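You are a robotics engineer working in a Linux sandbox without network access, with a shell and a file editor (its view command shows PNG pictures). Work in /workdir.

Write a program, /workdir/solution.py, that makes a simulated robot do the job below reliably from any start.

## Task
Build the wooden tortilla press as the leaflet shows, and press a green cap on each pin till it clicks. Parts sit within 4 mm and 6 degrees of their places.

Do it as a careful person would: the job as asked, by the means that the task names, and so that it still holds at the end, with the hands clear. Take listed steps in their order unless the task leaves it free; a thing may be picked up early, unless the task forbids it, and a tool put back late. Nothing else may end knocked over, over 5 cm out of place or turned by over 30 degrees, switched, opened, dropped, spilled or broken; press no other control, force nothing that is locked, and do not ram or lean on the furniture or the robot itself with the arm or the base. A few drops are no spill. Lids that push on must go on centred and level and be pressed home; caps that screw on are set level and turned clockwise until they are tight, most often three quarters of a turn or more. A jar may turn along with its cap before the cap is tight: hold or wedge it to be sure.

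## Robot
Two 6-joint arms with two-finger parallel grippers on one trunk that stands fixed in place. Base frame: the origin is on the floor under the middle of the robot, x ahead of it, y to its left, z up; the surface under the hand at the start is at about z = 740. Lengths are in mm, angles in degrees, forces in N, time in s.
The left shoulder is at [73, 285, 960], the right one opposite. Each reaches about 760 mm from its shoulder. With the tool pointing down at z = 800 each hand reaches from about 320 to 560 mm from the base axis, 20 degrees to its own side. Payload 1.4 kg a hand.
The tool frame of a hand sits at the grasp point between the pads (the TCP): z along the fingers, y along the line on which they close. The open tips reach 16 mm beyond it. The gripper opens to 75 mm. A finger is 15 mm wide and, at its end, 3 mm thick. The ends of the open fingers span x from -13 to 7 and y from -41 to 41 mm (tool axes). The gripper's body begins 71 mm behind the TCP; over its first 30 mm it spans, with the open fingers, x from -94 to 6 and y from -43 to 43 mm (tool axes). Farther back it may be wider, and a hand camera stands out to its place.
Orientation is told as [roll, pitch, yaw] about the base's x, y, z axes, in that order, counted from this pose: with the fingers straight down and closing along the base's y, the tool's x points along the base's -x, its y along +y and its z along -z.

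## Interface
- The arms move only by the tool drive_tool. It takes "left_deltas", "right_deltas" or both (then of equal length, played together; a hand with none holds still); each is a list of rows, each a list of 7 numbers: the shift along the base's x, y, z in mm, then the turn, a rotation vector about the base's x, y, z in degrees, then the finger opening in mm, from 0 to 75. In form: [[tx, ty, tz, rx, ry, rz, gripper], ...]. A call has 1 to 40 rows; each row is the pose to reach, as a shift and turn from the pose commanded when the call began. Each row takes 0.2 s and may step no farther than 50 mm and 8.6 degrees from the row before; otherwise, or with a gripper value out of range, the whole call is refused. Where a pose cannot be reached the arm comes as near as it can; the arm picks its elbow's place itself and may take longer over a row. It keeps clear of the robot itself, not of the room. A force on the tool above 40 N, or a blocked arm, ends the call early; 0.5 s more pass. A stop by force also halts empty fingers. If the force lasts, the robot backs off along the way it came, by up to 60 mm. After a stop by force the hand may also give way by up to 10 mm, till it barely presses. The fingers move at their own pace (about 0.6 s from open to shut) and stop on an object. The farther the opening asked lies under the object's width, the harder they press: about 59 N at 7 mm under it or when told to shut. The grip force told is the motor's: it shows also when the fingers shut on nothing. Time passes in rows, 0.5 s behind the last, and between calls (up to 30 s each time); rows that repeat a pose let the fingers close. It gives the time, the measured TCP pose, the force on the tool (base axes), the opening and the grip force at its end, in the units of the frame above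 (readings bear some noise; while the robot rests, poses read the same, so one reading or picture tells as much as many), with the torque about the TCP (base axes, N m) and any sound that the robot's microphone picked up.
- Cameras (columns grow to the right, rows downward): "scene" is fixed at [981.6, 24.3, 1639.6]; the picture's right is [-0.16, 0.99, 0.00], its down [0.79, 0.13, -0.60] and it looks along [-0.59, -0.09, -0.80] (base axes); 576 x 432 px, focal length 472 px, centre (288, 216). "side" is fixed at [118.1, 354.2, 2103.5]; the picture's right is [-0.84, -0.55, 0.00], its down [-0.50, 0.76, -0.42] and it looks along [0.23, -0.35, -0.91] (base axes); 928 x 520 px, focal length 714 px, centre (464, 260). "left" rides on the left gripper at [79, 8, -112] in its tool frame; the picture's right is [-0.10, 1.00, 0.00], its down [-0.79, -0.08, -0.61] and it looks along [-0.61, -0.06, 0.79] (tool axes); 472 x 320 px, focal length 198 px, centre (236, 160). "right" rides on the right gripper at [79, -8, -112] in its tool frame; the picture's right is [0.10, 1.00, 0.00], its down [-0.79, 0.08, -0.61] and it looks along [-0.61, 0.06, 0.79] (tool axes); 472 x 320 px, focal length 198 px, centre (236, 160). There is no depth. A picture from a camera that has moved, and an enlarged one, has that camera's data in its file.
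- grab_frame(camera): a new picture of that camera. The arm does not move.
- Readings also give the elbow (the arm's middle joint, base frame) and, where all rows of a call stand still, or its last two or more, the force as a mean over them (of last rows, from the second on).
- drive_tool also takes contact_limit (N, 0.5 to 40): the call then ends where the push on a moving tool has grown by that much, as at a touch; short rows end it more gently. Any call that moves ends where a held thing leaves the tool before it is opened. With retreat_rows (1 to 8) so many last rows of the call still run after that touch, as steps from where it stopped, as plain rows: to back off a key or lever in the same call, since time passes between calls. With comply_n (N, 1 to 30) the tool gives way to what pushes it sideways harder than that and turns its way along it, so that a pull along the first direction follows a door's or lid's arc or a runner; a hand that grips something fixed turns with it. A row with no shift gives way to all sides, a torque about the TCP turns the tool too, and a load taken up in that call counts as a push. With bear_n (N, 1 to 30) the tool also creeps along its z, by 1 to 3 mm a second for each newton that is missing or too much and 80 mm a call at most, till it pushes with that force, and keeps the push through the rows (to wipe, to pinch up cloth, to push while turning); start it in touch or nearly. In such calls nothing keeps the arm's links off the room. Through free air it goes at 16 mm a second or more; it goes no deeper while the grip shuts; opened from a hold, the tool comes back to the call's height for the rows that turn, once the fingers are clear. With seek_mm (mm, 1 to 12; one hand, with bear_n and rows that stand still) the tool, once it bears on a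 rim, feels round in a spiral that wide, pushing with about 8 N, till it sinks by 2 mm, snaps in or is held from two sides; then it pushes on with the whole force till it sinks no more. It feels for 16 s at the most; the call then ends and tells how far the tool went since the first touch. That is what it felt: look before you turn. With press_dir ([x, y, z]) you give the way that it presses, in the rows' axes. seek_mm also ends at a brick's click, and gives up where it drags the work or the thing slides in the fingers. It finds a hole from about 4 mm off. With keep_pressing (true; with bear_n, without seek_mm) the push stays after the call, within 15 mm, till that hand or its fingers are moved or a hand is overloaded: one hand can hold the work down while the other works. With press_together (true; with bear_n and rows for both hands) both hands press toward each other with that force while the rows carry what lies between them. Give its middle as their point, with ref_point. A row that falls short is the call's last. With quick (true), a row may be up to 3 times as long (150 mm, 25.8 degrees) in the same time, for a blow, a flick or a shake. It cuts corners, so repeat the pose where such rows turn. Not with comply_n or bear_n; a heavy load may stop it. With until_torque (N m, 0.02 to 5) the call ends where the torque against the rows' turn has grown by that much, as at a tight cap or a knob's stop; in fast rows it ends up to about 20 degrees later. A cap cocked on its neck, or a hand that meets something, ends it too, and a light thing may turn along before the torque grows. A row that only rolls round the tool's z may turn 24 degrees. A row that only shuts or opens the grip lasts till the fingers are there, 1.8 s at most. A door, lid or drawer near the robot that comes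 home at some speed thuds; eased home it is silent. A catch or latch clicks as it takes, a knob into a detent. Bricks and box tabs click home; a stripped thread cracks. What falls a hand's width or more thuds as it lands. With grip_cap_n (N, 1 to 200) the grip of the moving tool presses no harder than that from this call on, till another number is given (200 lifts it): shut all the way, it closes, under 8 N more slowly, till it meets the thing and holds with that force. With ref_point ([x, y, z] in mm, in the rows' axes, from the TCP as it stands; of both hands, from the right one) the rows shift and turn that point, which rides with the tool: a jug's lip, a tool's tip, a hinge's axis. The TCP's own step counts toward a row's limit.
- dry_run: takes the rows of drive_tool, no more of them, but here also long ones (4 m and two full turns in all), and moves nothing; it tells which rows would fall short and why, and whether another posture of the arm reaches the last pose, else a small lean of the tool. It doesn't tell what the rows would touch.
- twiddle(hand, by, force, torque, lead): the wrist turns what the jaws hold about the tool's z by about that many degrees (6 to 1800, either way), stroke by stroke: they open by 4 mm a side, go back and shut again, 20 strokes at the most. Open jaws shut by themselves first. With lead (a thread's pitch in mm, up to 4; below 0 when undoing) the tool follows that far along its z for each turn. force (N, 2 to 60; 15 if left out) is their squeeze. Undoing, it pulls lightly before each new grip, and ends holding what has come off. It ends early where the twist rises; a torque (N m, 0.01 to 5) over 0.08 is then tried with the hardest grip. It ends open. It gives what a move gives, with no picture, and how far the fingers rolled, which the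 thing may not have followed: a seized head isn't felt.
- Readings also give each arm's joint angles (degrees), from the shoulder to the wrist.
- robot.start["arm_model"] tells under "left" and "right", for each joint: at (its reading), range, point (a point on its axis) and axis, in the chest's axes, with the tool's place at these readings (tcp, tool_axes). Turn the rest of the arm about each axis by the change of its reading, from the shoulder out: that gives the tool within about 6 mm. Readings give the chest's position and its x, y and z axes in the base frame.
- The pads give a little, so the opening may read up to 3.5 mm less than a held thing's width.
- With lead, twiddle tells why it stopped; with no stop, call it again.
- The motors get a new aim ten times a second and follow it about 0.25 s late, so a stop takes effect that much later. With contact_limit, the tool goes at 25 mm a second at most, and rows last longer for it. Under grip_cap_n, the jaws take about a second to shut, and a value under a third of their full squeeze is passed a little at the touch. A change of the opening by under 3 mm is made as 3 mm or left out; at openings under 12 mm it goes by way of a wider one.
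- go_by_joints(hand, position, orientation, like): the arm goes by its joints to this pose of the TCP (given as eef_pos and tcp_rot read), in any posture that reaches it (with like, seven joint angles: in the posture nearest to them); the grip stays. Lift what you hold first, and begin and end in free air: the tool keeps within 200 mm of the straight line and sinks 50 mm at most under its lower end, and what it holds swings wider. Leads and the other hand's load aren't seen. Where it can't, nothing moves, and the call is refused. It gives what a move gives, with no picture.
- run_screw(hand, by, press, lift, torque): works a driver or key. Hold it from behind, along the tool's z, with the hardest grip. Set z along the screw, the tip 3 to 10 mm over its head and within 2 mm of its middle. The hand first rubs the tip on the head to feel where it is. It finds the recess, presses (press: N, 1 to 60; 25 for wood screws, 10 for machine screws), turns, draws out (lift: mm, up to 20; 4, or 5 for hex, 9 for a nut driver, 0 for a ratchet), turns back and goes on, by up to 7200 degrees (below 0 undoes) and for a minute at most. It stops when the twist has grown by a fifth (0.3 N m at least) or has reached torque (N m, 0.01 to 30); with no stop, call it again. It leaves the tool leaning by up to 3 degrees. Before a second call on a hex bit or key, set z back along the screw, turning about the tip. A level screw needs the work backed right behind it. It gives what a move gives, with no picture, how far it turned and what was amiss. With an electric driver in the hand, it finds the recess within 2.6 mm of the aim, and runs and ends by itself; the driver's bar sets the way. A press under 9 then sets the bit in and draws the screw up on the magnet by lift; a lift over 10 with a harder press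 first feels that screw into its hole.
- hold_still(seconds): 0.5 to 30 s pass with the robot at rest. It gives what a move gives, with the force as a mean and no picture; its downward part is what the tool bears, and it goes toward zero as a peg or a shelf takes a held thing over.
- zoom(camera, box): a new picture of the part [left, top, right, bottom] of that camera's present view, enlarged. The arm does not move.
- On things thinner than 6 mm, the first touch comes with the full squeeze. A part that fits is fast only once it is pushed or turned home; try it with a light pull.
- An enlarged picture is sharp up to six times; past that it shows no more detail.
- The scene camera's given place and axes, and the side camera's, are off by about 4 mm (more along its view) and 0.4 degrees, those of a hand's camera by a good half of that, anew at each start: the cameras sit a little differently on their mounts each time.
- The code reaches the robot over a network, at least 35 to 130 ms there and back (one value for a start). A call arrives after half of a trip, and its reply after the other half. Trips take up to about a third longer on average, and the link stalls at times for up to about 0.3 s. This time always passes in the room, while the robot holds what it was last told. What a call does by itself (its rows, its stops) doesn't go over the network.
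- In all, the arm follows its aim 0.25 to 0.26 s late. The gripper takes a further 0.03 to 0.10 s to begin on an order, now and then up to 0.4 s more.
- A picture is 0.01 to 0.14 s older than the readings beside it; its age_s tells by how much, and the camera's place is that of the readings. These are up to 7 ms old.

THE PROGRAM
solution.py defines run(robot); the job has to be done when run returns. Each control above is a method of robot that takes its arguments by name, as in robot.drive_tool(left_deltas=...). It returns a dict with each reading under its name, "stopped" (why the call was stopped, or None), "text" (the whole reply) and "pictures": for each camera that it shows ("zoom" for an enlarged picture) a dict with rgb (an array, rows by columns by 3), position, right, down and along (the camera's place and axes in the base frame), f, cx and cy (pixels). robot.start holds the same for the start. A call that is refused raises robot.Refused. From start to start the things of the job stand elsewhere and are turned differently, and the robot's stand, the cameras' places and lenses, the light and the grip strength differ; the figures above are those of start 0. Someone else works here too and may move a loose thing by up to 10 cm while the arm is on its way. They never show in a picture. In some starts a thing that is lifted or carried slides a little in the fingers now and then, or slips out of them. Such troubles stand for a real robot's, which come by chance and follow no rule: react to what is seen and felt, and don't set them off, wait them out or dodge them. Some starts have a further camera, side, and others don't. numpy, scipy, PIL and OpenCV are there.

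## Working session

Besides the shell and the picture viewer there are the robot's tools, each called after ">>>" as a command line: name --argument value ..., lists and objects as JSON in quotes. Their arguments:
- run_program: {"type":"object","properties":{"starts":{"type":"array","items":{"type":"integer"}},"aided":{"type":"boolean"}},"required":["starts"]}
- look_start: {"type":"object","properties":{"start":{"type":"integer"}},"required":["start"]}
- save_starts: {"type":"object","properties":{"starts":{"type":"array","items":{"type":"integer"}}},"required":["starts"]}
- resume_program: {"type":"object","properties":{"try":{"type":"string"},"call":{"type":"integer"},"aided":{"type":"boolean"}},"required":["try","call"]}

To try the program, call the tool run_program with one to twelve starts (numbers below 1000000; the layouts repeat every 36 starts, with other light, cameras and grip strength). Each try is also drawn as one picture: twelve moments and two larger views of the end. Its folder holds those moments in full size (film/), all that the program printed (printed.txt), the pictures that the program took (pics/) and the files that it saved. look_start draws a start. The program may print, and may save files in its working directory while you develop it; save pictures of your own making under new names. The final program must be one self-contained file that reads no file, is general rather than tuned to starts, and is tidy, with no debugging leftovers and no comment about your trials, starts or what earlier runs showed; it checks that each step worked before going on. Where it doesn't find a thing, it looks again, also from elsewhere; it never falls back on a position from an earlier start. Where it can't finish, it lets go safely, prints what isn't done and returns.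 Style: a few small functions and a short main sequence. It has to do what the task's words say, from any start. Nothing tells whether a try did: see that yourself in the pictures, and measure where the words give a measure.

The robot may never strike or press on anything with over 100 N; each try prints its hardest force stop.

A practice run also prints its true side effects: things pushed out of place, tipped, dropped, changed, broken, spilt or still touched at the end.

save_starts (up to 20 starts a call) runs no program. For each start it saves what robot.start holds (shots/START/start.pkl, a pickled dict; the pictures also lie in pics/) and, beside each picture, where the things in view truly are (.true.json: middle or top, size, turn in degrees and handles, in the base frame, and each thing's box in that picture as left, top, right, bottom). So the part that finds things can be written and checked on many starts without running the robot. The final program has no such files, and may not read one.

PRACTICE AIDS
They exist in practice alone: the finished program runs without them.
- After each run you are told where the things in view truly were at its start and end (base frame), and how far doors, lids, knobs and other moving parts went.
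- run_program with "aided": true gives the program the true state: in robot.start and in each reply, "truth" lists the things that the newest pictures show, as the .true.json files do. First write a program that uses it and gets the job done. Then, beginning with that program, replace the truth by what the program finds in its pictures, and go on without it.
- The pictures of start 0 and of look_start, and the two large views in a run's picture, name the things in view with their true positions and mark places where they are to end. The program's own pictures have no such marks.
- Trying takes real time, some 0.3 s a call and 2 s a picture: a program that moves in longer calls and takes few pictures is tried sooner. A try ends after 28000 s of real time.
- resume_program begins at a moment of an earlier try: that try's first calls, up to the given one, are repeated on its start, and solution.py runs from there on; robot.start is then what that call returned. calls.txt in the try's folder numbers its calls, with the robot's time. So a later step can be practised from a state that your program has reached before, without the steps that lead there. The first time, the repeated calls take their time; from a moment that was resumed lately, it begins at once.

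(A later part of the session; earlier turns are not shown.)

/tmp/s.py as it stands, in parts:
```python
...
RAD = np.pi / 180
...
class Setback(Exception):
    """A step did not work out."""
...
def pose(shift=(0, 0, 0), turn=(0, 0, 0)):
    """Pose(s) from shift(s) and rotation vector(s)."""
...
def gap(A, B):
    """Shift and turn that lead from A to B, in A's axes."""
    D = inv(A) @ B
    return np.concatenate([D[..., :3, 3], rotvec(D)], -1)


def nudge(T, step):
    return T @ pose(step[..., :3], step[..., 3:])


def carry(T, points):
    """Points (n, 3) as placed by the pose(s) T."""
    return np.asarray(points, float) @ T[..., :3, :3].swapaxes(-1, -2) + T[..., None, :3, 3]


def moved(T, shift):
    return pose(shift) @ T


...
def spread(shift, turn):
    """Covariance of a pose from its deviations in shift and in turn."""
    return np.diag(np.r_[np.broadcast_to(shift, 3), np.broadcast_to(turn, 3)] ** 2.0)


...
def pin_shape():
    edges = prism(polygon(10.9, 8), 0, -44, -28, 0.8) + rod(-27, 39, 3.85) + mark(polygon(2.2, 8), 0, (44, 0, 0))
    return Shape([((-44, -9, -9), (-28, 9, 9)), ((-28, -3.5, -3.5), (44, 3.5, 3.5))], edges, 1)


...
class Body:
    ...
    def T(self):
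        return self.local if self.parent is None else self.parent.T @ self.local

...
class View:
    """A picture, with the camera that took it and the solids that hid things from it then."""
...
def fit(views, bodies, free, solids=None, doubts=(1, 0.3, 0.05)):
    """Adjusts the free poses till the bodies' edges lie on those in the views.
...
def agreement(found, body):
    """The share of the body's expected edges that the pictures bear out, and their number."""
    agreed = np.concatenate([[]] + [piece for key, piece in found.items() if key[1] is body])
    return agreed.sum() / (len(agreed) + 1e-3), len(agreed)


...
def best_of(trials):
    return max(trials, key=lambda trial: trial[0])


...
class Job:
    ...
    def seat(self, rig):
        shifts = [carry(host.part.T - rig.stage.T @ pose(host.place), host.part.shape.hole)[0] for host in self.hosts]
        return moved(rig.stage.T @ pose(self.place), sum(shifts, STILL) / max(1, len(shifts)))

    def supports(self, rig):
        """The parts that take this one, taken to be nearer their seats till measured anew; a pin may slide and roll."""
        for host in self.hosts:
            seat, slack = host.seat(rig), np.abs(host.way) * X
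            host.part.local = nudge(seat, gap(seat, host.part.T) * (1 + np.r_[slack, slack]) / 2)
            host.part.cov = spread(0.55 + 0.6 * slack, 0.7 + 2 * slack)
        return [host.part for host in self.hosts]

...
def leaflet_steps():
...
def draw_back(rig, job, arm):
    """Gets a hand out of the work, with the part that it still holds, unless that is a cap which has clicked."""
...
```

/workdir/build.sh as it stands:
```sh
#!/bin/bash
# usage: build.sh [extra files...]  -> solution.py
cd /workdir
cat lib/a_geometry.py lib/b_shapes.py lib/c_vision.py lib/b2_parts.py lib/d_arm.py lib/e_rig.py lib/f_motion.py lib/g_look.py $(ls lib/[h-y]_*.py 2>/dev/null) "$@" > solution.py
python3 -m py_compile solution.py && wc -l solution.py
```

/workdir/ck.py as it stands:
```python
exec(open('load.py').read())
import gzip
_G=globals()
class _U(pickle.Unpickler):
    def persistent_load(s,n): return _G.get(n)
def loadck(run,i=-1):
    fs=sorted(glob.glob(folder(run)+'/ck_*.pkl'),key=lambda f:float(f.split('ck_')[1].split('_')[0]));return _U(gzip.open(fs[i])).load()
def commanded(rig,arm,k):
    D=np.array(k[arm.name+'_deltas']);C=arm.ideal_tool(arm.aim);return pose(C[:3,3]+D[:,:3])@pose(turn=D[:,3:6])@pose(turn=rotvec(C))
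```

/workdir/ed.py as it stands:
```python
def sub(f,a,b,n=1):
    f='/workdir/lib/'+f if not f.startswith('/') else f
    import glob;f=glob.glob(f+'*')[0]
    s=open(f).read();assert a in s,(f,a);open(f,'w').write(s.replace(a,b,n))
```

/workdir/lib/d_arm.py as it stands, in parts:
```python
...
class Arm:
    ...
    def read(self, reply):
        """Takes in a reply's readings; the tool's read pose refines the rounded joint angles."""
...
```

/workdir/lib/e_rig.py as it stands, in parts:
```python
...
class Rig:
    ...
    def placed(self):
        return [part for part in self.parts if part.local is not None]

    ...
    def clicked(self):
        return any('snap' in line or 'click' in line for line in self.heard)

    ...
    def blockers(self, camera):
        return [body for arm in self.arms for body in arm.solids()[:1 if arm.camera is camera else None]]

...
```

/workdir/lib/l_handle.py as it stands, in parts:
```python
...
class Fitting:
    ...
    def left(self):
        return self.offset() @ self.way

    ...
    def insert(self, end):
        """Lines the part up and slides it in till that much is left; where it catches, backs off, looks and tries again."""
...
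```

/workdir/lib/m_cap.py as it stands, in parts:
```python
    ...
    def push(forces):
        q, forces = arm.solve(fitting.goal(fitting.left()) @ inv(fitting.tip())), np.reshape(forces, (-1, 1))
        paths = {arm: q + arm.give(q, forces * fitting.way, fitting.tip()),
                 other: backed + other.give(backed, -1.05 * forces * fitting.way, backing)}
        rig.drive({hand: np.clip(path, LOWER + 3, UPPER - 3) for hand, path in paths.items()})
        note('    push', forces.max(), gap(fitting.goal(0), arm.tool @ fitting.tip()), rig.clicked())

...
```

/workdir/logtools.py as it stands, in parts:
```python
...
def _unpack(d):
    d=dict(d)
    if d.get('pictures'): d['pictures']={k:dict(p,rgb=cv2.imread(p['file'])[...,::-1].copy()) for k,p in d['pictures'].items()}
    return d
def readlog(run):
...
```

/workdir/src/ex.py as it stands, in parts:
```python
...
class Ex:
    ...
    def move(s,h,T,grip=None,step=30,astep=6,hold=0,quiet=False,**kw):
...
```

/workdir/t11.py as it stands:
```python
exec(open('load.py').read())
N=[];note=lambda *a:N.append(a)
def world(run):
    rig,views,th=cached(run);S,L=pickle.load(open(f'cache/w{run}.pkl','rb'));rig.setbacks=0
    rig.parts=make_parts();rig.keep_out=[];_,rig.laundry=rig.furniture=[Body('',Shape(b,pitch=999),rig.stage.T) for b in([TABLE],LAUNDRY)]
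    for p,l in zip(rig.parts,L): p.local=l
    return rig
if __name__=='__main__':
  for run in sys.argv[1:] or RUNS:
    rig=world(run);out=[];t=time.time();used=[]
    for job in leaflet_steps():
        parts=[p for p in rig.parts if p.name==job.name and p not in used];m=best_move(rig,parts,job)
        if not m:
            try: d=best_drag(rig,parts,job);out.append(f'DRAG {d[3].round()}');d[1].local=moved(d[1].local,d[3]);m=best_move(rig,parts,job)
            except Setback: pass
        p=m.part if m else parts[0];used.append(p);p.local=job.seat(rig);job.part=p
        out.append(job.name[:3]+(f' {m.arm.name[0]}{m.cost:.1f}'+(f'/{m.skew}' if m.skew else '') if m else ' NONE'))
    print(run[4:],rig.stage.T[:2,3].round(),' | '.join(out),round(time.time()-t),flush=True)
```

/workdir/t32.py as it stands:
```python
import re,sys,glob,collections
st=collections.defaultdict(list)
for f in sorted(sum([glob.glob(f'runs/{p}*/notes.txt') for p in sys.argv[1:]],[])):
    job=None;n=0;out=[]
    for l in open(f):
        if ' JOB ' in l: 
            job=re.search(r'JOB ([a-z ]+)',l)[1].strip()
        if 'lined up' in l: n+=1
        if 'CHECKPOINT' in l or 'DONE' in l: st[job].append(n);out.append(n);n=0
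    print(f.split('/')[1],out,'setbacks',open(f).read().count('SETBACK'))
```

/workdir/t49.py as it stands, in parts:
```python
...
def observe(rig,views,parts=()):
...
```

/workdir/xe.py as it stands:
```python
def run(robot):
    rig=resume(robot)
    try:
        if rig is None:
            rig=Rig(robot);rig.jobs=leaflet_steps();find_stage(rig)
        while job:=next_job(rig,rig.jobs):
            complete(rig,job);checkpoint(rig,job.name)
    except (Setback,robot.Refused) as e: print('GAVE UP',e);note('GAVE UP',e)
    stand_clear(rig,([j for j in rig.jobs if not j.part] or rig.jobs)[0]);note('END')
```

View /workdir/m.png

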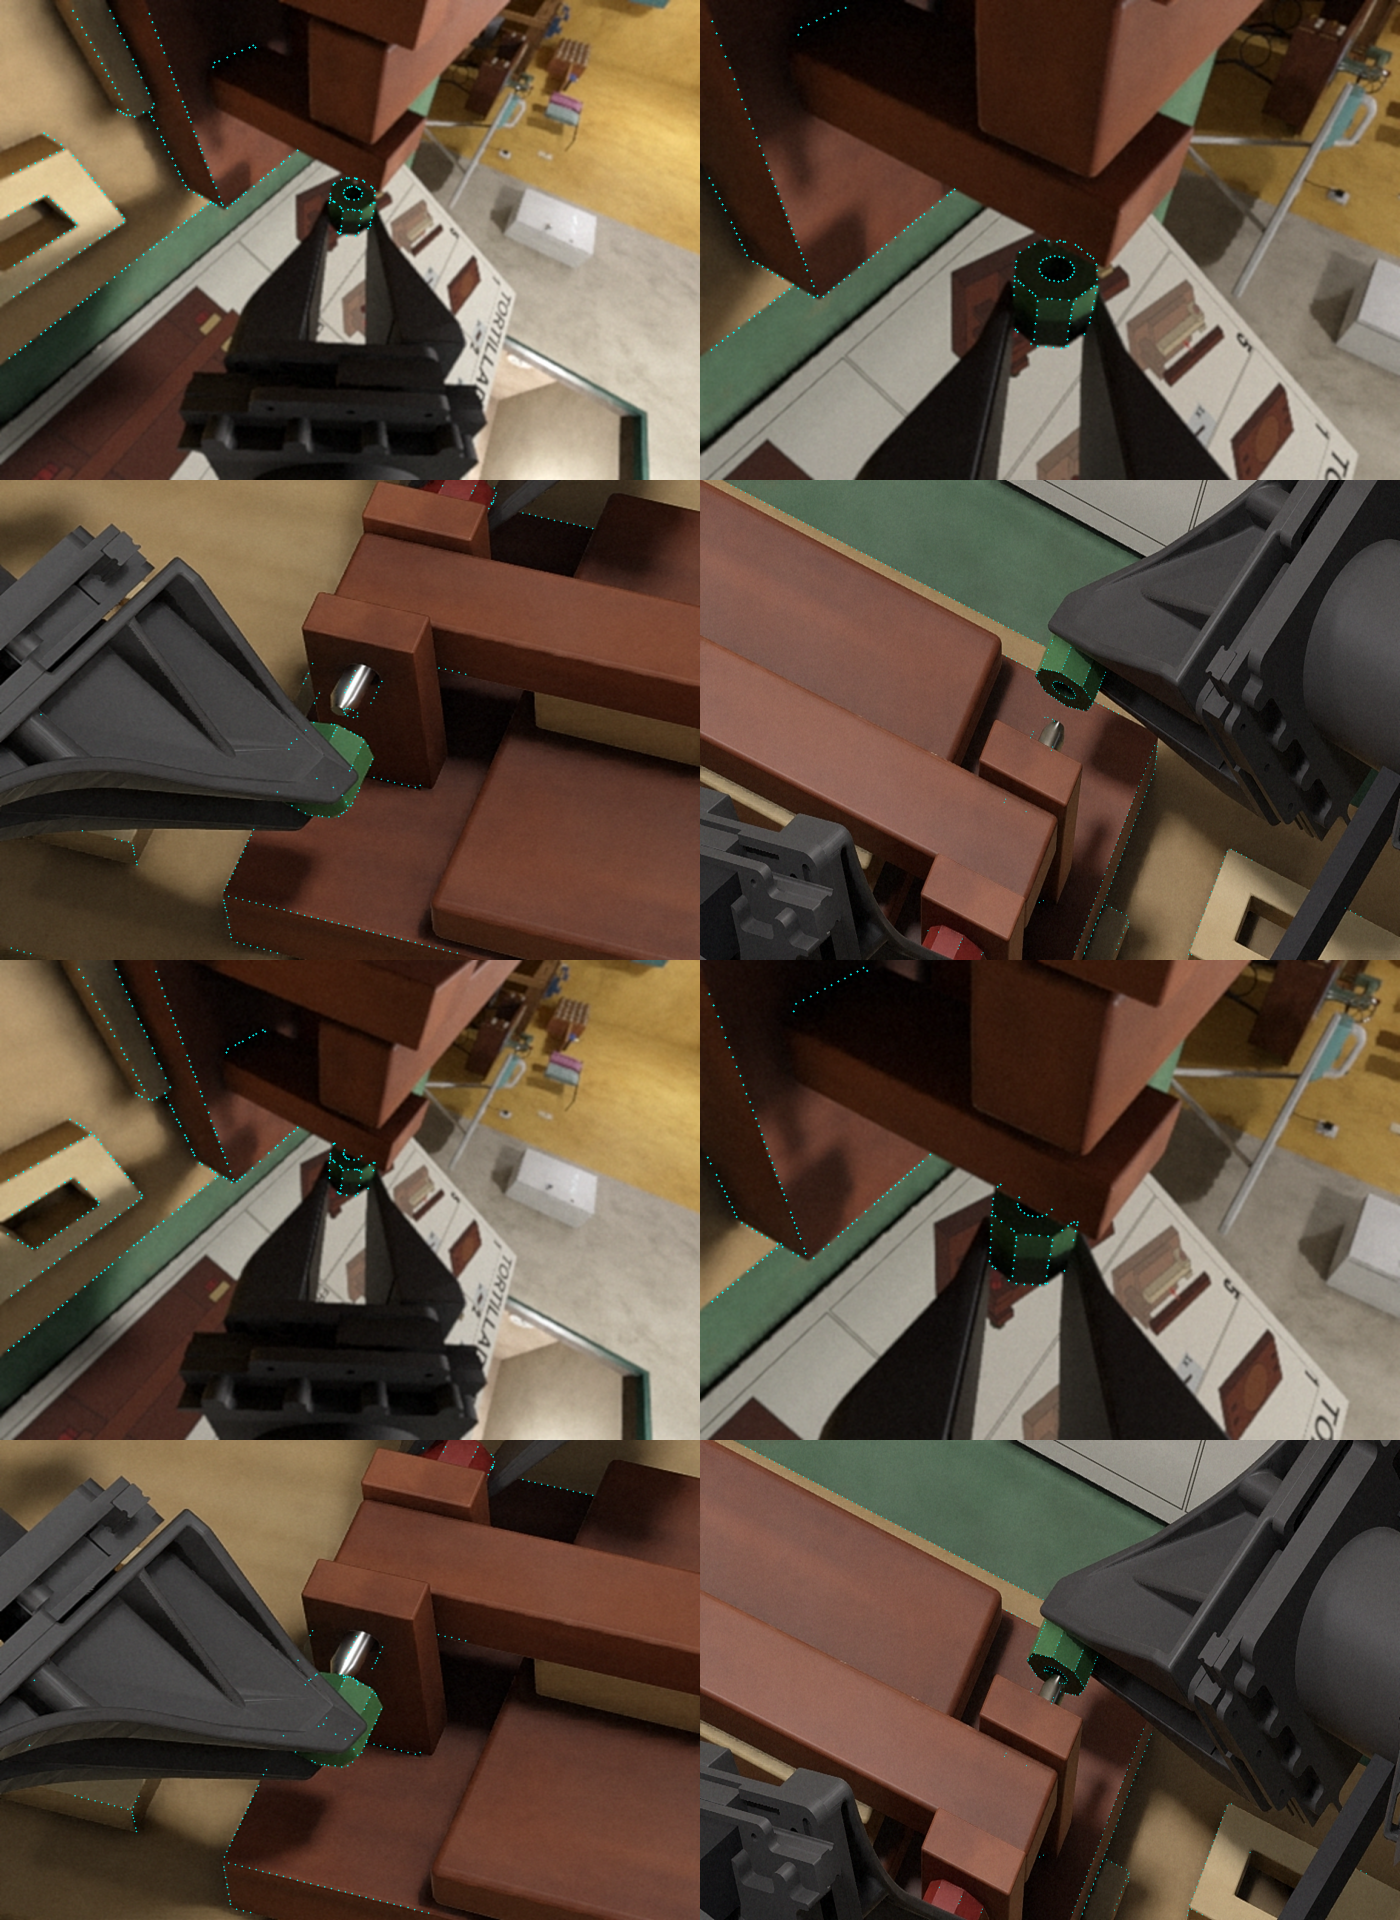

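```bash
cd /workdir && for r in runs/029_* runs/031_*; do echo -n "$(basename $r): "; grep -A1 "heard: snap" $r/notes.txt | grep push | awk '{printf "%s ", $3}'; echo; done; python3 t32.py 029; head -c 1500 t36.py; echo ...; head -c 1200 t38.py
```

```text
029_start111: 20.0 16.0 
029_start73: 20.0 12.0 
029_start74: 18.0 14.0 
029_start76: 22.0 16.0 
029_start79: 20.0 20.0 
029_start80: 14.0 18.0 
029_start82: 18.0 22.0 
029_start84: 20.0 18.0 
029_start85: 16.0 18.0 
029_start86: 16.0 16.0 
029_start87: 18.0 14.0 
029_start89: 14.0 14.0 
031_start18: 
031_start19: 14.0 16.0 
031_start20: 14.0 18.0 
031_start21: 
031_start22: 18.0 12.0 
031_start23: 22.0 18.0 
031_start24: 18.0 20.0 
031_start25: 14.0 24.0 
029_start111 [1, 2, 2, 1, 6, 1, 1, 1, 1, 1] setbacks 0
029_start73 [1, 2, 1, 5, 2, 6, 6, 1, 1, 2] setbacks 0
029_start74 [1, 2, 1, 1, 7, 1, 4, 1, 1, 1] setbacks 0
029_start76 [1, 1, 1, 1, 3, 1, 3, 1, 1, 1] setbacks 1
029_start79 [1, 6, 2, 2, 5, 1, 2, 1, 1, 1] setbacks 2
029_start80 [2, 1, 1, 1, 45, 1, 6, 2, 1, 1] setbacks 4
029_start82 [1, 2, 1, 1, 2, 1, 2, 2, 1, 1] setbacks 0
029_start84 [1, 2, 1, 1, 1, 1, 2, 2, 1, 1] setbacks 0
029_start85 [1, 1, 1, 1, 10, 2, 13, 1, 1, 5] setbacks 4
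029_start86 [1, 6, 2, 2, 1, 1, 4, 1, 1, 1] setbacks 0
029_start87 [4, 2, 7, 1, 3, 1, 4, 1, 1, 6] setbacks 0
029_start89 [1, 1, 4, 6, 3, 1, 2, 1, 2, 13] setbacks 2
exec(open('ck.py').read())
from scipy.optimize import minimize
B,F,FB,FF=pickle.load(open('cache/body.pkl','rb'))
FR=np.concatenate([FB,FF]);y=np.r_[np.ones(len(B)),np.zeros(len(F))]
def skin(boxes,p=8): return np.unique(np.vstack([box_skin(*np.array(b,float),p) for b in boxes]),axis=0)
G=gripper_shape(30).boxes
groups={'fing':(6,skin(G[2:],12)),'body':(6,skin(G[:1])),'motor':(6,skin(G[1:2])),'stalk':(6,skin(LINK_SHAPES[6].boxes[:1])),'cam':(6,skin(LINK_SHAPES[6].boxes[1:])),'wrist':(3,skin(LINK_SHAPES[3].boxes,12)),'fore':(2,skin(LINK_SHAPES[2].boxes,20))}
W={n:carry(FR[:,k],p).astype(np.float32) for n,(k,p) in groups.items()}
def sd(P,lo,hi):
    d=np.maximum(np.float32(lo)-P,P-np.float32(hi));return (norm(np.maximum(d,0),axis=-1)+np.minimum(d.max(-1),0)).min(1)
other=np.array([np.min([sd(W[n],(20,s*300-40,893),(100,s*300+40,1000)) for s in(-1,1)],0) for n in W]).min(0)
up=np.array([sd(carry(inv(FR[:,1])@FR[:,6],groups[n][1]).astype(np.float32),(-45,-50,-40),(45,50,305)) for n in('body','motor','cam')]).min(0)
far=(other>45)&(up>45);print(far.sum(),y[far].sum())
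W={n:w[far] for n,w in W.items()};yy=y[far]
def model(p): return np.array([sd(W[n],(-95,-440,p[2]),(p[0],440,p[1]))-p[3+i] for i,n in enumerate(W)])
from scipy.optimize import least_squares
def res(p):
    d=model(p).min(0);return np.r_[np.where(yy==1,d+3,np.minimum(d,0)),(p[3:]-p[3:].mean())*.1,(p[3:].mean()-15)*.05]
best=None
for zt,zb in((875,855),(890,850),(865,845)):
    r=least_squares(res,np.r_[150,zt,zb,[12]...
exec(open('ck.py').read())
import re
D=pickle.load(open('runs/032_start21/dry.pkl','rb'));S=pickle.load(open('shots/0/start.pkl','rb'));A={h:Arm(h,S) for h in('left','right')}
n=0
for h,Q,r in D:
    m=re.search(r'\(row (\d+): the arm would meet the robot.s body; short by ([\d.]+)',r)
    if m and int(m[1])>12:
        k=int(m[1])-1
        if any(norm(Q[k]-q)<.1 for q in ([64.19,55.46,73.89,15.25,77.62,47.12],[-7.72,-24.31,141.67,44.39,114.11,4.82],[13.18,18.61,144.77,5.67,65.65,3.58],[42.66,22.89,127.52,26.51,110.46,47.47],[50.31,3.48,144.63,0.72,126.05,18.91])):
            print(h,Q[k],r[:260]);sol=A[h].solids(Q[k:k+1],30);print('  cam',carry(A[h].ideal_tool(Q[k]),[(79,0,-112)]),[round(float(clearance([b],[TRUNK],99.)[0])) for b in sol])
```

```bash
cd /workdir && cat > t50.py <<'E'
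# cache: the looks at a braced pin
exec(open('ck.py').read())
import re
out=[]
for D in sorted(glob.glob('runs/029_*')+glob.glob('runs/031_*')):
    run=D[5:];N=open(D+'/notes.txt').read().splitlines();S,L=readlog(run);ck=-1;braced=0;job=None
    for l in N:
        w=l.split()
        if len(w)<2 or not w[0].isdigit(): continue
        if w[1]=='CHECKPOINT': ck+=1
        if w[1]=='JOB': job=w[2];braced=0
        if w[1]=='brace' and job=='cap': braced=1
        if braced and w[1:3]==['confirm','cap']:
            braced+=1
            if braced>5: continue
            rig=loadck(run,ck);i=int(w[0]);k=i
            while L[k-1][0]!='drive_tool': k-=1
            r=L[k-1][2]
            for a in rig.arms: a.read(r)
            th=[t for j in range(k,i+1) for t in (lambda t:t['things'] if isinstance(t,dict) else t)(L[j-1][2].get('truth') or [])]
            bed=[t for t in th if t['name']=='press bed']
            if not bed: continue
            for t in th:
                if 'centre' in t: t['p']=np.array(t['centre'])-bed[0]['centre']+(0,0,14)
            y=112 if ck==7 else -112
            pin=[t for t in th if 'pin' in t['name'] and abs(t['p'][1]-y)<10];cap=[t for t in th if 'cap' in t['name'] and abs(t['p'][1]-y)<15 and t['p'][2]>40]
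            if not pin or not cap: continue
            pics=[(L[j-1][1]['camera'],list(_unpack(L[j-1][2])['pictures'].values())[0]) for j in range(k+1,i+1)] if (_unpack:=__import__('logtools')._unpack) else 0
            rig.lenses=None
            out.append((run,i,braced-2,ck,rig,pics,pin[0],cap[0],bed[0]))
    print(run,len(out),flush=True)
class _P(pickle.Pickler):
    def persistent_id(s,o):
        if isinstance(o,type) and _G.get(o.__name__) is o and o.__name__ in('Rig','Arm','Body','Part','Shape','Job','View'): return o.__name__
    def reducer_override(s,o):
        if type(o).__name__ in('Rig','Arm','Body','Part','Shape','Job','View'): return object.__new__,(type(o),),o.__dict__
        return NotImplemented
_P(open('cache/pins.pkl','wb')).dump(out)
E
time python3 t50.py | tail -3; ls -la cache/pins.pkl; grep -n "def pin_shape" -A12 lib/b_shapes.py; grep -n "def cap_shape" -A8 lib/b_shapes.py;  grep -n "def post_shape" -A10 lib/b_shapes.py
```

```text
031_start23 126
031_start24 132
031_start25 139
-rw-r--r-- 1 agent agent 603618003 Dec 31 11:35 cache/pins.pkl
109:def pin_shape():
110-    edges = prism(polygon(10.9, 8), 0, -44, -28, 0.8) + rod(-27, 39, 3.85) + mark(polygon(2.2, 8), 0, (44, 0, 0))
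111-    return Shape([((-44, -9, -9), (-28, 9, 9)), ((-28, -3.5, -3.5), (44, 3.5, 3.5))], edges, 1)
112-
113-
114-def cap_shape():
115-    edges = prism(polygon(10.9, 8), 0, -9.3, 9.3, 0.6) + mark(polygon(4.4, 12), 0, (-9.3, 0, 0))
116-    return Shape([((-9.3, -9, -9), (9.3, 9, 9))], edges, 1)
117-
118-
114:def cap_shape():
115-    edges = prism(polygon(10.9, 8), 0, -9.3, 9.3, 0.6) + mark(polygon(4.4, 12), 0, (-9.3, 0, 0))
116-    return Shape([((-9.3, -9, -9), (9.3, 9, 9))], edges, 1)
117-
118-
91:def post_shape(height):
92-    top, shoulder = height / 2, 23.8 - height / 2
93-    body, tenon = ((-6.9, -15.85, shoulder), (6.9, 15.85, top)), ((-6.9, -10.75, -top), (6.9, 10.75, shoulder))
94-    flush = lambda edge: edge[0][2] < shoulder + 1 and abs(edge[0][1] - edge[1][1]) > 20
95-    edges = [edge for edge in block(*body, 0.7) if not flush(edge)] + block(*tenon, 0.7, ends=[0])
96-    return Shape([body, tenon], edges + bore(6.9, 0, top - 17.5))
97-
98-
99-def lid_shape():
100-    plate, batten = ((-80, -80, 0), (80, 80, 21.5)), ((-13.9, -72, 21.5), (13.9, 126.7, 46))
101-    return Shape([plate, batten], block(*plate, 3) + block(*batten, 0.5) + bore(13.9, 112, 33.6))
real	0m10.475s
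user	0m8.695s
sys	0m1.764s
```

```bash
cd /workdir && cat > t51.py <<'E'
exec(open('ck.py').read())
import copy
D=_U(open('cache/pins.pkl','rb')).load()
def setup(d):
    run,i,n,ck,rig,pics,tp,tc,tb=d;rig=copy.deepcopy(rig);jobs=leaflet_steps()
    for j,o in zip(jobs,rig.jobs): j.part=o.part
    job=jobs[ck+1];pin=job.hosts[0].part;pin.shape=pin_shape();seat=job.hosts[0].seat(rig)
    pin.local=moved(pin.T,job.hosts[0].left(rig,pin.T)*rig.stage.T[:3,0])
    cap=min((p for p in rig.parts if p.name=='cap' and not p.fitted),key=lambda p:0);cap.local=rig.stage.T@pose(tc['p'])
    cams={c.name:c for c in rig.fixed+[a.camera for a in rig.arms]}
    views=[View(p,cams[c],rig.blockers(cams[c])) for c,p in pics]
    yaw=(tp['yaw']-tb['yaw']+45)%90-45
    return rig,job,pin,views,tp['p']+(44,44*yaw*RAD,0),yaw
def tipof(rig,pin): return carry(inv(rig.stage.T)@pin.T,[(44,0,0)])[0]
def base(rig,job,pin,views,s=.55,t=.7):
    job.supports(rig);pin.cov=spread((1.15,s,s),(2.7,t,t));observe(rig,views,[pin])
def multi(rig,job,pin,views,s=.55,t=.7,pen=.5,steps=((0,0),(1.5,0),(-1.5,0),(3,0),(-3,0),(0,1.5),(0,-1.5))):
    job.supports(rig);T=pin.T;observe(rig,views,[]);tr=[];h=T@pose((-25,0,0))
    for a,b in steps:
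        piv=h[:3,3];pin.local=pose(piv)@pose(turn=np.array([0,b,a]))@pose(-piv)@T;pin.cov=spread((1.15,s,s),(2.7,t,t))
        sh,c=agreement(fit(views,[pin],[pin],[rig.stage]+rig.placed()),pin);tr.append((sh-pen*.01*np.hypot(a,b)**2,pin.local))
    pin.local=best_of(tr)[1]
V={'base':base,'1/1.2':lambda *a:base(*a,1,1.2),'.7/2':lambda *a:base(*a,.7,2),'multi':multi,'multi0':lambda *a:multi(*a,pen=0.15)}
E=[]
for d in D:
    row=[]
    for n,f in V.items():
        rig,job,pin,views,tip,yaw=setup(d);f(rig,job,pin,views);row.append(tipof(rig,pin)-tip)
    E.append(row);row=np.array(row)
    if np.abs(row[:,1:]).max()>1.8: print(d[0],d[1],d[2],'yaw',yaw,'tip',np.round(tip[1:],1),' '.join(str(np.round(r[1:],1)) for r in row),flush=True)
E=np.array(E);pickle.dump(E,open('/tmp/E.pkl','wb'))
for k,n in enumerate(V):
    e=norm(E[:,k,1:]-np.median(E[:,k,1:],0),axis=1);print(n,np.median(E[:,k],0),np.percentile(e,[50,80,90,97]),(e>1.5).mean(),(e>2.2).mean())
E
time python3 t51.py
```

```text
029_start111 641 2 yaw -1.0 tip [-113.8   86. ] [2.5 0.8] [0.9 0.1] [1.5 0.4] [1.7 0.3] [1.7 0.3]
029_start73 702 1 yaw -1.0 tip [-113.8   86. ] [0.4 0.3] [0.8 2.1] [1.  2.6] [0.3 0.4] [0.3 0.4]
029_start73 708 2 yaw 0.0 tip [-113.   86.] [-0.8  1. ] [-0.7  1.6] [-0.8  1. ] [-0.3  2.7] [-0.3  2.7]
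029_start73 732 3 yaw 0.0 tip [-113.   86.] [0.5 1. ] [2.9 1.2] [3.  1.8] [2.8 1. ] [2.8 1. ]
029_start74 640 2 yaw 0.0 tip [112.  60.] [-1.6  1.3] [-2.1  1.5] [-2.2  1.6] [-1.3  1.4] [-1.3  1.4]
029_start74 665 0 yaw -2.0 tip [-113.5   86. ] [2.2 2.1] [2.3 2.9] [2.4 3.1] [-0.1  1.1] [ 0.1 -0.6]
029_start76 509 1 yaw 0.0 tip [113.  61.] [ 0.1 -0.1] [-1.8 -1.3] [-2.  -0.9] [ 0.5 -0.7] [ 0.5 -0.7]
029_start79 826 0 yaw 2.0 tip [114.5  61. ] [-1.9  0.9] [-1.7  0.8] [-1.5  0.6] [-3.   1.5] [-3.   1.5]
029_start79 830 1 yaw 2.0 tip [114.5  61. ] [-2.   1.1] [-2.2  1.2] [-2.7  1.5] [-2.   1.1] [-2.9  1.7]
029_start85 808 0 yaw 0.0 tip [113.  61.] [-0.9  0.6] [-0.9  0.7] [-0.9  1.1] [-1.5  2.1] [-1.5  2.1]
029_start85 813 1 yaw 0.0 tip [113.  61.] [-1.3  0.3] [-2.6 -0.1] [-0.8  0.8] [-1.3  0.4] [2.1 0.4]
029_start85 834 2 yaw 1.0 tip [112.8  60. ] [-0.8  1.4] [0.3 2.3] [0.4 2.2] [0.9 1.6] [0.9 1.6]
029_start85 863 0 yaw 1.0 tip [-111.2   86. ] [0.1 0.5] [-0.  -0.1] [ 1.5 -2.4] [-1.4  2.6] [-1.4  2.6]
029_start85 868 1 yaw 1.0 tip [-112.2   86. ] [0.8 0.5] [ 2.1 -1.9] [ 1.7 -1.1] [ 0.7 -0. ] [ 0.7 -0. ]
029_start85 879 2 yaw 1.0 tip [-112.2   86. ] [ 0.  -0.2] [ 1. -2.] [ 1.  -1.6] [-1.  1.] [-1.  1.]
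029_start85 892 3 yaw 0.0 tip [-113.   86.] [0.1 0.4] [-0.4  1.2] [ 0.5 -0.7] [ 1.  -1.8] [ 1.  -1.8]
029_start86 558 1 yaw 2.0 tip [113.5  61. ] [-2.5 -0.1] [-1.6 -1.2] [-0.9  0.7] [-0.5  0.7] [-0.5  0.7]
029_start87 761 2 yaw 1.0 tip [113.8  60. ] [-1.3  1. ] [-1.4  1. ] [-1.5  1.1] [-1.2  1.9] [-1.2  1.9]
029_start87 806 3 yaw 0.0 tip [-113.   86.] [1.4 0.8] [1.4 1.1] [1.4 0.8] [0.7 2.1] [0.7 2.1]
029_start89 629 2 yaw 3.0 tip [115.3  61. ] [-3.6  0.7] [-1.8  0.2] [-1.9  0.6] [-4.3 -1.5] [-0.5  0.7]
029_start89 653 3 yaw 3.0 tip [114.3  60. ] [-2.3  1.2] [-2.4  1.3] [-2.4  1.3] [-2.3  1.3] [-2.3  1.3]
031_start19 801 2 yaw 1.0 tip [113.8  60. ] [-1.2  0.8] [-1.1  0.6] [-1.3  0.3] [-3.   0.8] [-3.   0.8]
031_start19 832 0 yaw -3.0 tip [-114.3   86. ] [3.1 0.9] [3.1 0.9] [ 2. -2.] [-0.4  1. ] [-0.4  1. ]
031_start19 837 1 yaw -3.0 tip [-115.3   86. ] [4.1 0.7] [4.7 1.7] [4.  0.9] [0.7 0.7] [0.7 1. ]
031_start19 850 2 yaw -3.0 tip [-115.3   86. ] [ 3.4 -0. ] [ 3.2 -0.9] [ 3.3 -0.2] [0.3 1.1] [0.3 1.1]
031_start19 857 3 yaw -3.0 tip [-116.3   86. ] [4.7 1.2] [4.8 2.9] [4.8 4. ] [0.6 0.6] [0.6 0.6]
031_start19 1001 2 yaw 1.0 tip [-111.2   86. ] [0.2 0.5] [-1.4  0.2] [0.4 0.4] [0.2 0.6] [-2.2  0.6]
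031_start22 785 0 yaw 1.0 tip [113.8  61. ] [-1.8  0.5] [ 0.2 -0.2] [ 0.2 -0.2] [ 0.1 -0.5] [ 0.1 -0.5]
031_start22 790 1 yaw 1.0 tip [113.8  61. ] [-2.3  0.8] [-0.1 -0.5] [0. 1.] [-0.1  0.4] [0.2 1. ]
031_start22 805 2 yaw 1.0 tip [113.8  60. ] [-1.4  1.7] [0.5 2.5] [0.5 2.4] [0.4 2.3] [0.5 2.1]
031_start22 818 3 yaw 1.0 tip [113.8  61. ] [-1.8  0.8] [-1.8  1.3] [0.2 0.7] [-4.4  0.5] [-4.4  0.5]
031_start22 980 0 yaw 2.0 tip [114.5  61. ] [-2.8  1.2] [-0.8 -0. ] [-0.2 -0. ] [-0.2 -0.5] [-0.2 -0.5]
031_start22 985 1 yaw 2.0 tip [114.5  61. ] [-2.3  0.6] [-0.3  0.1] [-0.2  0.6] [-0.3  0.1] [-0.1  0.4]
031_start22 1012 3 yaw 2.0 tip [114.5  60. ] [-1.3  1.7] [-0.4  1.1] [-0.4  1.4] [-1.5  2.5] [-1.5  2.5]
031_start22 1163 0 yaw 2.0 tip [114.5  60. ] [-3.1  3.4] [-0.5  1.1] [-0.4  0.8] [-0.8  1.4] [-0.7  1.4]
031_start22 1168 1 yaw 2.0 tip [114.5  60. ] [-2.4  2. ] [-0.2  0.1] [0.  0.1] [-0.1  0.5] [-0.1  0.5]
031_start22 1181 2 yaw 2.0 tip [114.5  60. ] [-2.4  2.3] [-0.4  2.3] [-0.   2.4] [-0.2  0.5] [-0.2  0.5]
031_start22 1282 0 yaw 2.0 tip [-110.5   86. ] [-3.   1.3] [-2.6  1.5] [ 0.4 -0.6] [0.5 0.2] [0.5 0.2]
031_start22 1286 1 yaw 2.0 tip [-110.5   86. ] [-1.3  0.1] [-0.5 -0.6] [ 0.1 -0.6] [-1.9  0.7] [-1.9  0.7]
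031_start22 1298 2 yaw 2.0 tip [-112.5   86. ] [0.5 0.7] [0.5 0.7] [ 0.2 -0.4] [1.1 2.2] [1.1 2.2]
031_start23 646 2 yaw 0.0 tip [113.  60.] [0.3 1.4] [0.4 1.7] [0.1 1.9] [0.2 1.4] [0.2 1.4]
031_start23 688 2 yaw -2.0 tip [-114.5   86. ] [3.  1.8] [1.1 2.8] [1.2 3. ] [ 2.1 -1. ] [ 2.1 -1. ]
031_start24 654 1 yaw 1.0 tip [112.8  60. ] [-0.4  1.9] [-0.4  1.9] [-0.4  1.8] [-0.4  2.3] [-0.4  2.3]
031_start25 609 1 yaw 1.0 tip [112.8  60. ] [-0.1  1.3] [-0.1  1.3] [-0.1  1.3] [-0.5  2.7] [-0.5  2.7]
base [0.01 0.01 0.6 ] [0.8  1.68 2.44 3.44] 0.23741007194244604 0.1223021582733813
1/1.2 [-0.04  0.01  0.59] [0.94 1.52 2.37 3.2 ] 0.2014388489208633 0.11510791366906475
.7/2 [0.01 0.05 0.63] [0.93 1.46 2.19 3.29] 0.19424460431654678 0.10071942446043165
multi [ 0.02 -0.06  0.52] [0.89 1.6  2.13 2.88] 0.2517985611510791 0.08633093525179857
multi0 [ 0.05 -0.06  0.48] [0.87 1.65 2.16 2.88] 0.26618705035971224 0.09352517985611511
real	1m5.696s
user	1m5.122s
sys	0m0.699s
```

```bash
cd /workdir && cp -r lib lib_v5 && python3 - <<'E'
from ed import sub
sub('k_j', """            seat, slack = host.seat(rig), np.abs(host.way) * X
            host.part.local = nudge(seat, gap(seat, host.part.T) * (1 + np.r_[slack, slack]) / 2)
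""", """            seat, slack = host.seat(rig), np.abs(host.way) * X
            miss = gap(seat, host.part.T)
            host.part.local = nudge(seat, miss * (1 + np.r_[slack * (miss[0] < 0), slack]) / 2)
""")
sub('k_j', "a pin may slide and roll.", "a pin may roll and slide out.")
sub('l_h', "    def insert(self, end):", "    def insert(self, end, tries):")
sub('l_h', "for stalls in range(12):", "for stalls in range(tries):")
sub('n_m', "fitting.insert(4)", "fitting.insert(4, 5)")
sub('n_m', "fitting.insert(max(0.8, job.left(rig, move.target) - 2.5))", "fitting.insert(max(0.8, job.left(rig, move.target) - 2.5), 12)")
sub('m_c', """    push((6, 4, 2, 0))
""", """    push((6, 4, 2, 0))
    if not rig.clicked():
        raise Setback('the cap does not click')
""")
sub('n_m', """    for arm in rig.arms:
        draw_back(rig, job, arm)
    part = rig.busy""", """    for arm in sorted(rig.arms, key=lambda arm: arm.held is None):
        draw_back(rig, job, arm)
    part = rig.busy""")
E
cat par.sh; cat t45.py; head -c 1500 t29.py
```

```text
#!/bin/bash
# usage: par.sh script.py  -> runs it on all cached worlds with two processes
export OMP_NUM_THREADS=1 OPENBLAS_NUM_THREADS=1; R=($(ls cache/0*.pkl | xargs -n1 basename | sed 's/.pkl//')); h=$(( ${#R[@]} / 2 ))
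python3 $1 ${R[@]:0:$h} > /tmp/a.txt 2>&1 &  python3 $1 ${R[@]:$h} > /tmp/b.txt 2>&1; wait; cat /tmp/a.txt /tmp/b.txt
exec(open('ck.py').read())
def fresh(run,i):
    rig=loadck(run,i)
    for p,q in zip(rig.parts,make_parts()): p.__dict__.update({k:v for k,v in q.__dict__.items() if k not in('local','cov','parent','hunches','unsure','fitted')})
    jobs=leaflet_steps()
    for j,o in zip(jobs,rig.jobs): j.part=o.part
    rig.jobs=jobs;rig.setbacks=0;return rig
if __name__=='__main__':
  for spec in sys.argv[1:]:
    run,i=spec.split(':');rig=fresh(run,int(i));job=next_job(rig,rig.jobs);t=time.time()
    m=best_move(rig,job.candidates(rig),job)
    print(run,job.name,job.place,rig.stage.T[:2,3],m and (m.arm.name,m.final,round(m.cost,2)),round(time.time()-t,1))
    if m and m.final:
        tool=m.target@m.grip;w=job.way_out(rig,m.target);q=m.arm.solve(np.array([tool,moved(tool,w),tool@BACK]));print(q,room_from_robot(m.arm,q,33),strain(q))
exec(open('t11.py').read().split("if __name__")[0])
seed=int(sys.argv[1]);R=np.random.default_rng(seed)
for i in range(int(sys.argv[2])):
    run=RUNS[R.integers(len(RUNS))];rig=world(run);posts=[p for p in rig.parts if 'post' in p.name];p=posts[R.integers(4)]
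    for o in posts:
        if o is not p: o.local=None
    while True:
        xy=R.uniform((110,-430),(185,-180)) if R.random()<.65 else R.uniform((-150,-480),(120,-415))
        rest=p.rests[4+R.integers(2)] if R.random()<.85 else p.rests[2+R.integers(2)]
        T=rig.stage.T@pose([*xy,-12],R.uniform(0,360)*Z)@rest
        if clearance([Body('',p.shape,moved(T,2*Z)[None])],[t for t in rig.things() if t is not p])[0]>0 and clearance([Body('',p.shape,moved(T,np.outer(range(10,150,20),-X)))],rig.parts[:1]).min()>5: break
    p.local=T;r=T[:2,3]-(60,-300);ang=np.degrees(np.arccos(abs(unit(r)@unit(T[:2,2]))));job=[j for j in leaflet_steps() if j.name==p.name][0];out=[];t=time.time()
    for k in range(3):
        m=best_move(rig,[p],job)
        if m: out.append(f'cost {m.cost:.1f} skew {m.skew} roll {np.degrees(np.arcsin(abs((p.T@m.grip)[2,1]))):.0f}');break
        try: d=best_drag(rig,[p],job);out.append(f'drag {d[3][:2].round()}');p.local=moved(p.local,d[3])
        except Setback: out.append('NONE');break
    print(rig.stage.T[:2,3].round(),p.name[0],xy.round(),'r',round(norm(r)),'off',round(ang),'flat' if abs(T[2,0])>.5 else 'edge',out,round(time.time()-t),flush=True)
```

```bash
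cd /workdir && cat t11.py; python3 t45.py 031_start18:4 031_start21:4 031_start23:4 031_start25:4 031_start18:3 031_start21:3 | grep -v "^ \[\|^\[\["; time ./par.sh t11.py | cut -c1-220
```

```text
exec(open('load.py').read())
N=[];note=lambda *a:N.append(a)
def world(run):
    rig,views,th=cached(run);S,L=pickle.load(open(f'cache/w{run}.pkl','rb'));rig.setbacks=0
    rig.parts=make_parts();rig.keep_out=[];_,rig.laundry=rig.furniture=[Body('',Shape(b,pitch=999),rig.stage.T) for b in([TABLE],LAUNDRY)]
    for p,l in zip(rig.parts,L): p.local=l
    return rig
if __name__=='__main__':
  for run in sys.argv[1:] or RUNS:
    rig=world(run);out=[];t=time.time();used=[]
    for job in leaflet_steps():
        parts=[p for p in rig.parts if p.name==job.name and p not in used];m=best_move(rig,parts,job)
        if not m:
            try: d=best_drag(rig,parts,job);out.append(f'DRAG {d[3].round()}');d[1].local=moved(d[1].local,d[3]);m=best_move(rig,parts,job)
            except Setback: pass
        p=m.part if m else parts[0];used.append(p);p.local=job.seat(rig);job.part=p
        out.append(job.name[:3]+(f' {m.arm.name[0]}{m.cost:.1f}'+(f'/{m.skew}' if m.skew else '') if m else ' NONE'))
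    print(run[4:],rig.stage.T[:2,3].round(),' | '.join(out),round(time.time()-t),flush=True)
plan pin 5.24 0 [(0, 0, 4), (1, 0, 4)] 62
plan pin 5.15 0 [(0, 0, 4), (1, 0, 4)] 53
031_start18 pin (-0.8, 112, 61.3) [435.7  308.51] ('left', np.True_, np.float64(5.15)) 0.7
plan pin 5.25 0 [(0, 1, 4), (2, 1, 4)] 60
plan pin 4.97 0 [(0, 0, 4), (2, 0, 4)] 67
031_start21 pin (-0.8, 112, 61.3) [447.04  57.27] ('left', np.True_, np.float64(4.97)) 0.8
plan pin 6.28 0 [(0, 1, 2), (27, 1, 2)] 69
plan pin 6.31 0 [(0, 1, 2), (27, 1, 2)] 67
031_start23 pin (-0.8, 112, 61.3) [439.4   3.1] ('right', np.True_, np.float64(6.28)) 0.8
plan pin 5.46 0 [(0, 1, 4), (2, 1, 4)] 70
plan pin 5.03 0 [(0, 0, 4), (2, 0, 4)] 75
031_start25 pin (-0.8, 112, 61.3) [447.   105.51] ('left', np.True_, np.float64(5.03)) 0.9
plan lid 3.48 0 [(0, 0, 49), (1, 0, 49)] 2
031_start18 lid (0, 0, 28) [435.7  308.51] ('left', np.True_, np.float64(3.48)) 0.0
plan lid 4.1 0 [(0, 0, 13), (1, 0, 13)] 2
031_start21 lid (0, 0, 28) [447.04  57.27] ('left', np.True_, np.float64(4.1)) 0.0
start38 [492. -48.] tal r3.3 | sho r3.5 | tal r3.3 | sho r3.4 | lid l6.7 | pin r4.9 | lev r3.8 | pin r4.9 | cap r11.1 | cap r6.9 3
start40 [496. 153.] tal r3.6 | sho l3.3 | tal r3.8 | sho l3.8 | lid l4.0 | pin l4.6 | lev l4.0 | pin l4.6 | cap l6.8 | cap r7.4 2
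start42 [438. -44.] tal r3.3 | sho r3.4 | tal r3.9 | sho r3.5 | lid l3.3 | pin r5.2 | lev l7.5 | pin r6.4 | cap r11.1 | cap r6.8 3
start43 [543.  57.] tal r3.4 | sho l5.3 | tal r3.4 | DRAG [ 26. -15.   0.] | sho r13.4/-43 | lid l7.7 | pin r4.7 | lev r4.2 | pin r4.7 | cap l7.6 | cap r6.9 131
start45 [442. 206.] tal r3.5 | sho l3.2 | tal r9.6 | sho l3.3 | lid l3.3 | pin l6.3 | lev l3.9 | pin r4.8 | cap l11.2 | cap r7.3 6
start47 [546. -92.] tal r3.4 | sho l3.5 | tal r4.5 | sho r14.2/25 | lid l3.8 | pin r4.5 | lev l8.1 | pin r4.5 | cap r11.6 | cap r11.3 5
start75 [535. -93.] tal r3.3 | sho r3.5 | tal r6.4 | sho r3.4 | lid l3.9 | pin r4.5 | lev r4.2 | pin r4.6 | cap r11.3 | cap r6.4 2
start77 [541.   2.] tal r3.8 | sho r4.0 | tal r9.6 | sho r4.1 | lid l11.3/-25 | pin r4.7 | lev r4.1 | pin r4.7 | cap r11.0 | cap r6.8 3
start36 [545. -98.] tal r3.3 | sho r3.5 | tal r3.4 | sho l3.6 | lid l3.9 | pin r4.6 | lev r4.2 | pin r4.7 | cap r11.5 | cap r6.5 2
start49 [491. 159.] tal l3.3 | sho l3.3 | tal l3.5 | sho l3.5 | lid l4.4 | pin l4.7 | lev l4.1 | pin l4.5 | cap l6.8 | cap r7.3 1
start50 [493. -42.] tal r3.4 | sho r3.6 | tal r3.6 | sho r9.4 | lid l3.5 | pin r4.9 | lev r3.8 | pin r4.9 | cap r11.1 | cap r6.6 3
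start51 [486. -37.] tal r3.4 | sho r3.6 | tal r9.0 | sho r3.5 | lid l7.0 | pin r4.7 | lev l7.7 | pin r4.7 | cap r11.0 | cap r6.2 3
start52 [494.  58.] tal r3.4 | sho r4.2 | tal r3.5 | sho r4.1 | lid l4.8 | pin r4.8 | lev l5.0 | pin r4.8 | cap l7.9 | cap r6.8 2
start53 [544.   7.] tal r3.3 | sho l5.4 | tal r3.4 | sho r9.3 | lid l6.3 | pin r4.7 | lev l6.5 | pin r4.7 | cap r11.2 | cap r6.8 3
real	2m32.255s
user	2m40.697s
sys	0m8.642s
```

```bash
cd /workdir && ./build.sh xe.py devlog.py
```

```text
1841 solution.py
```

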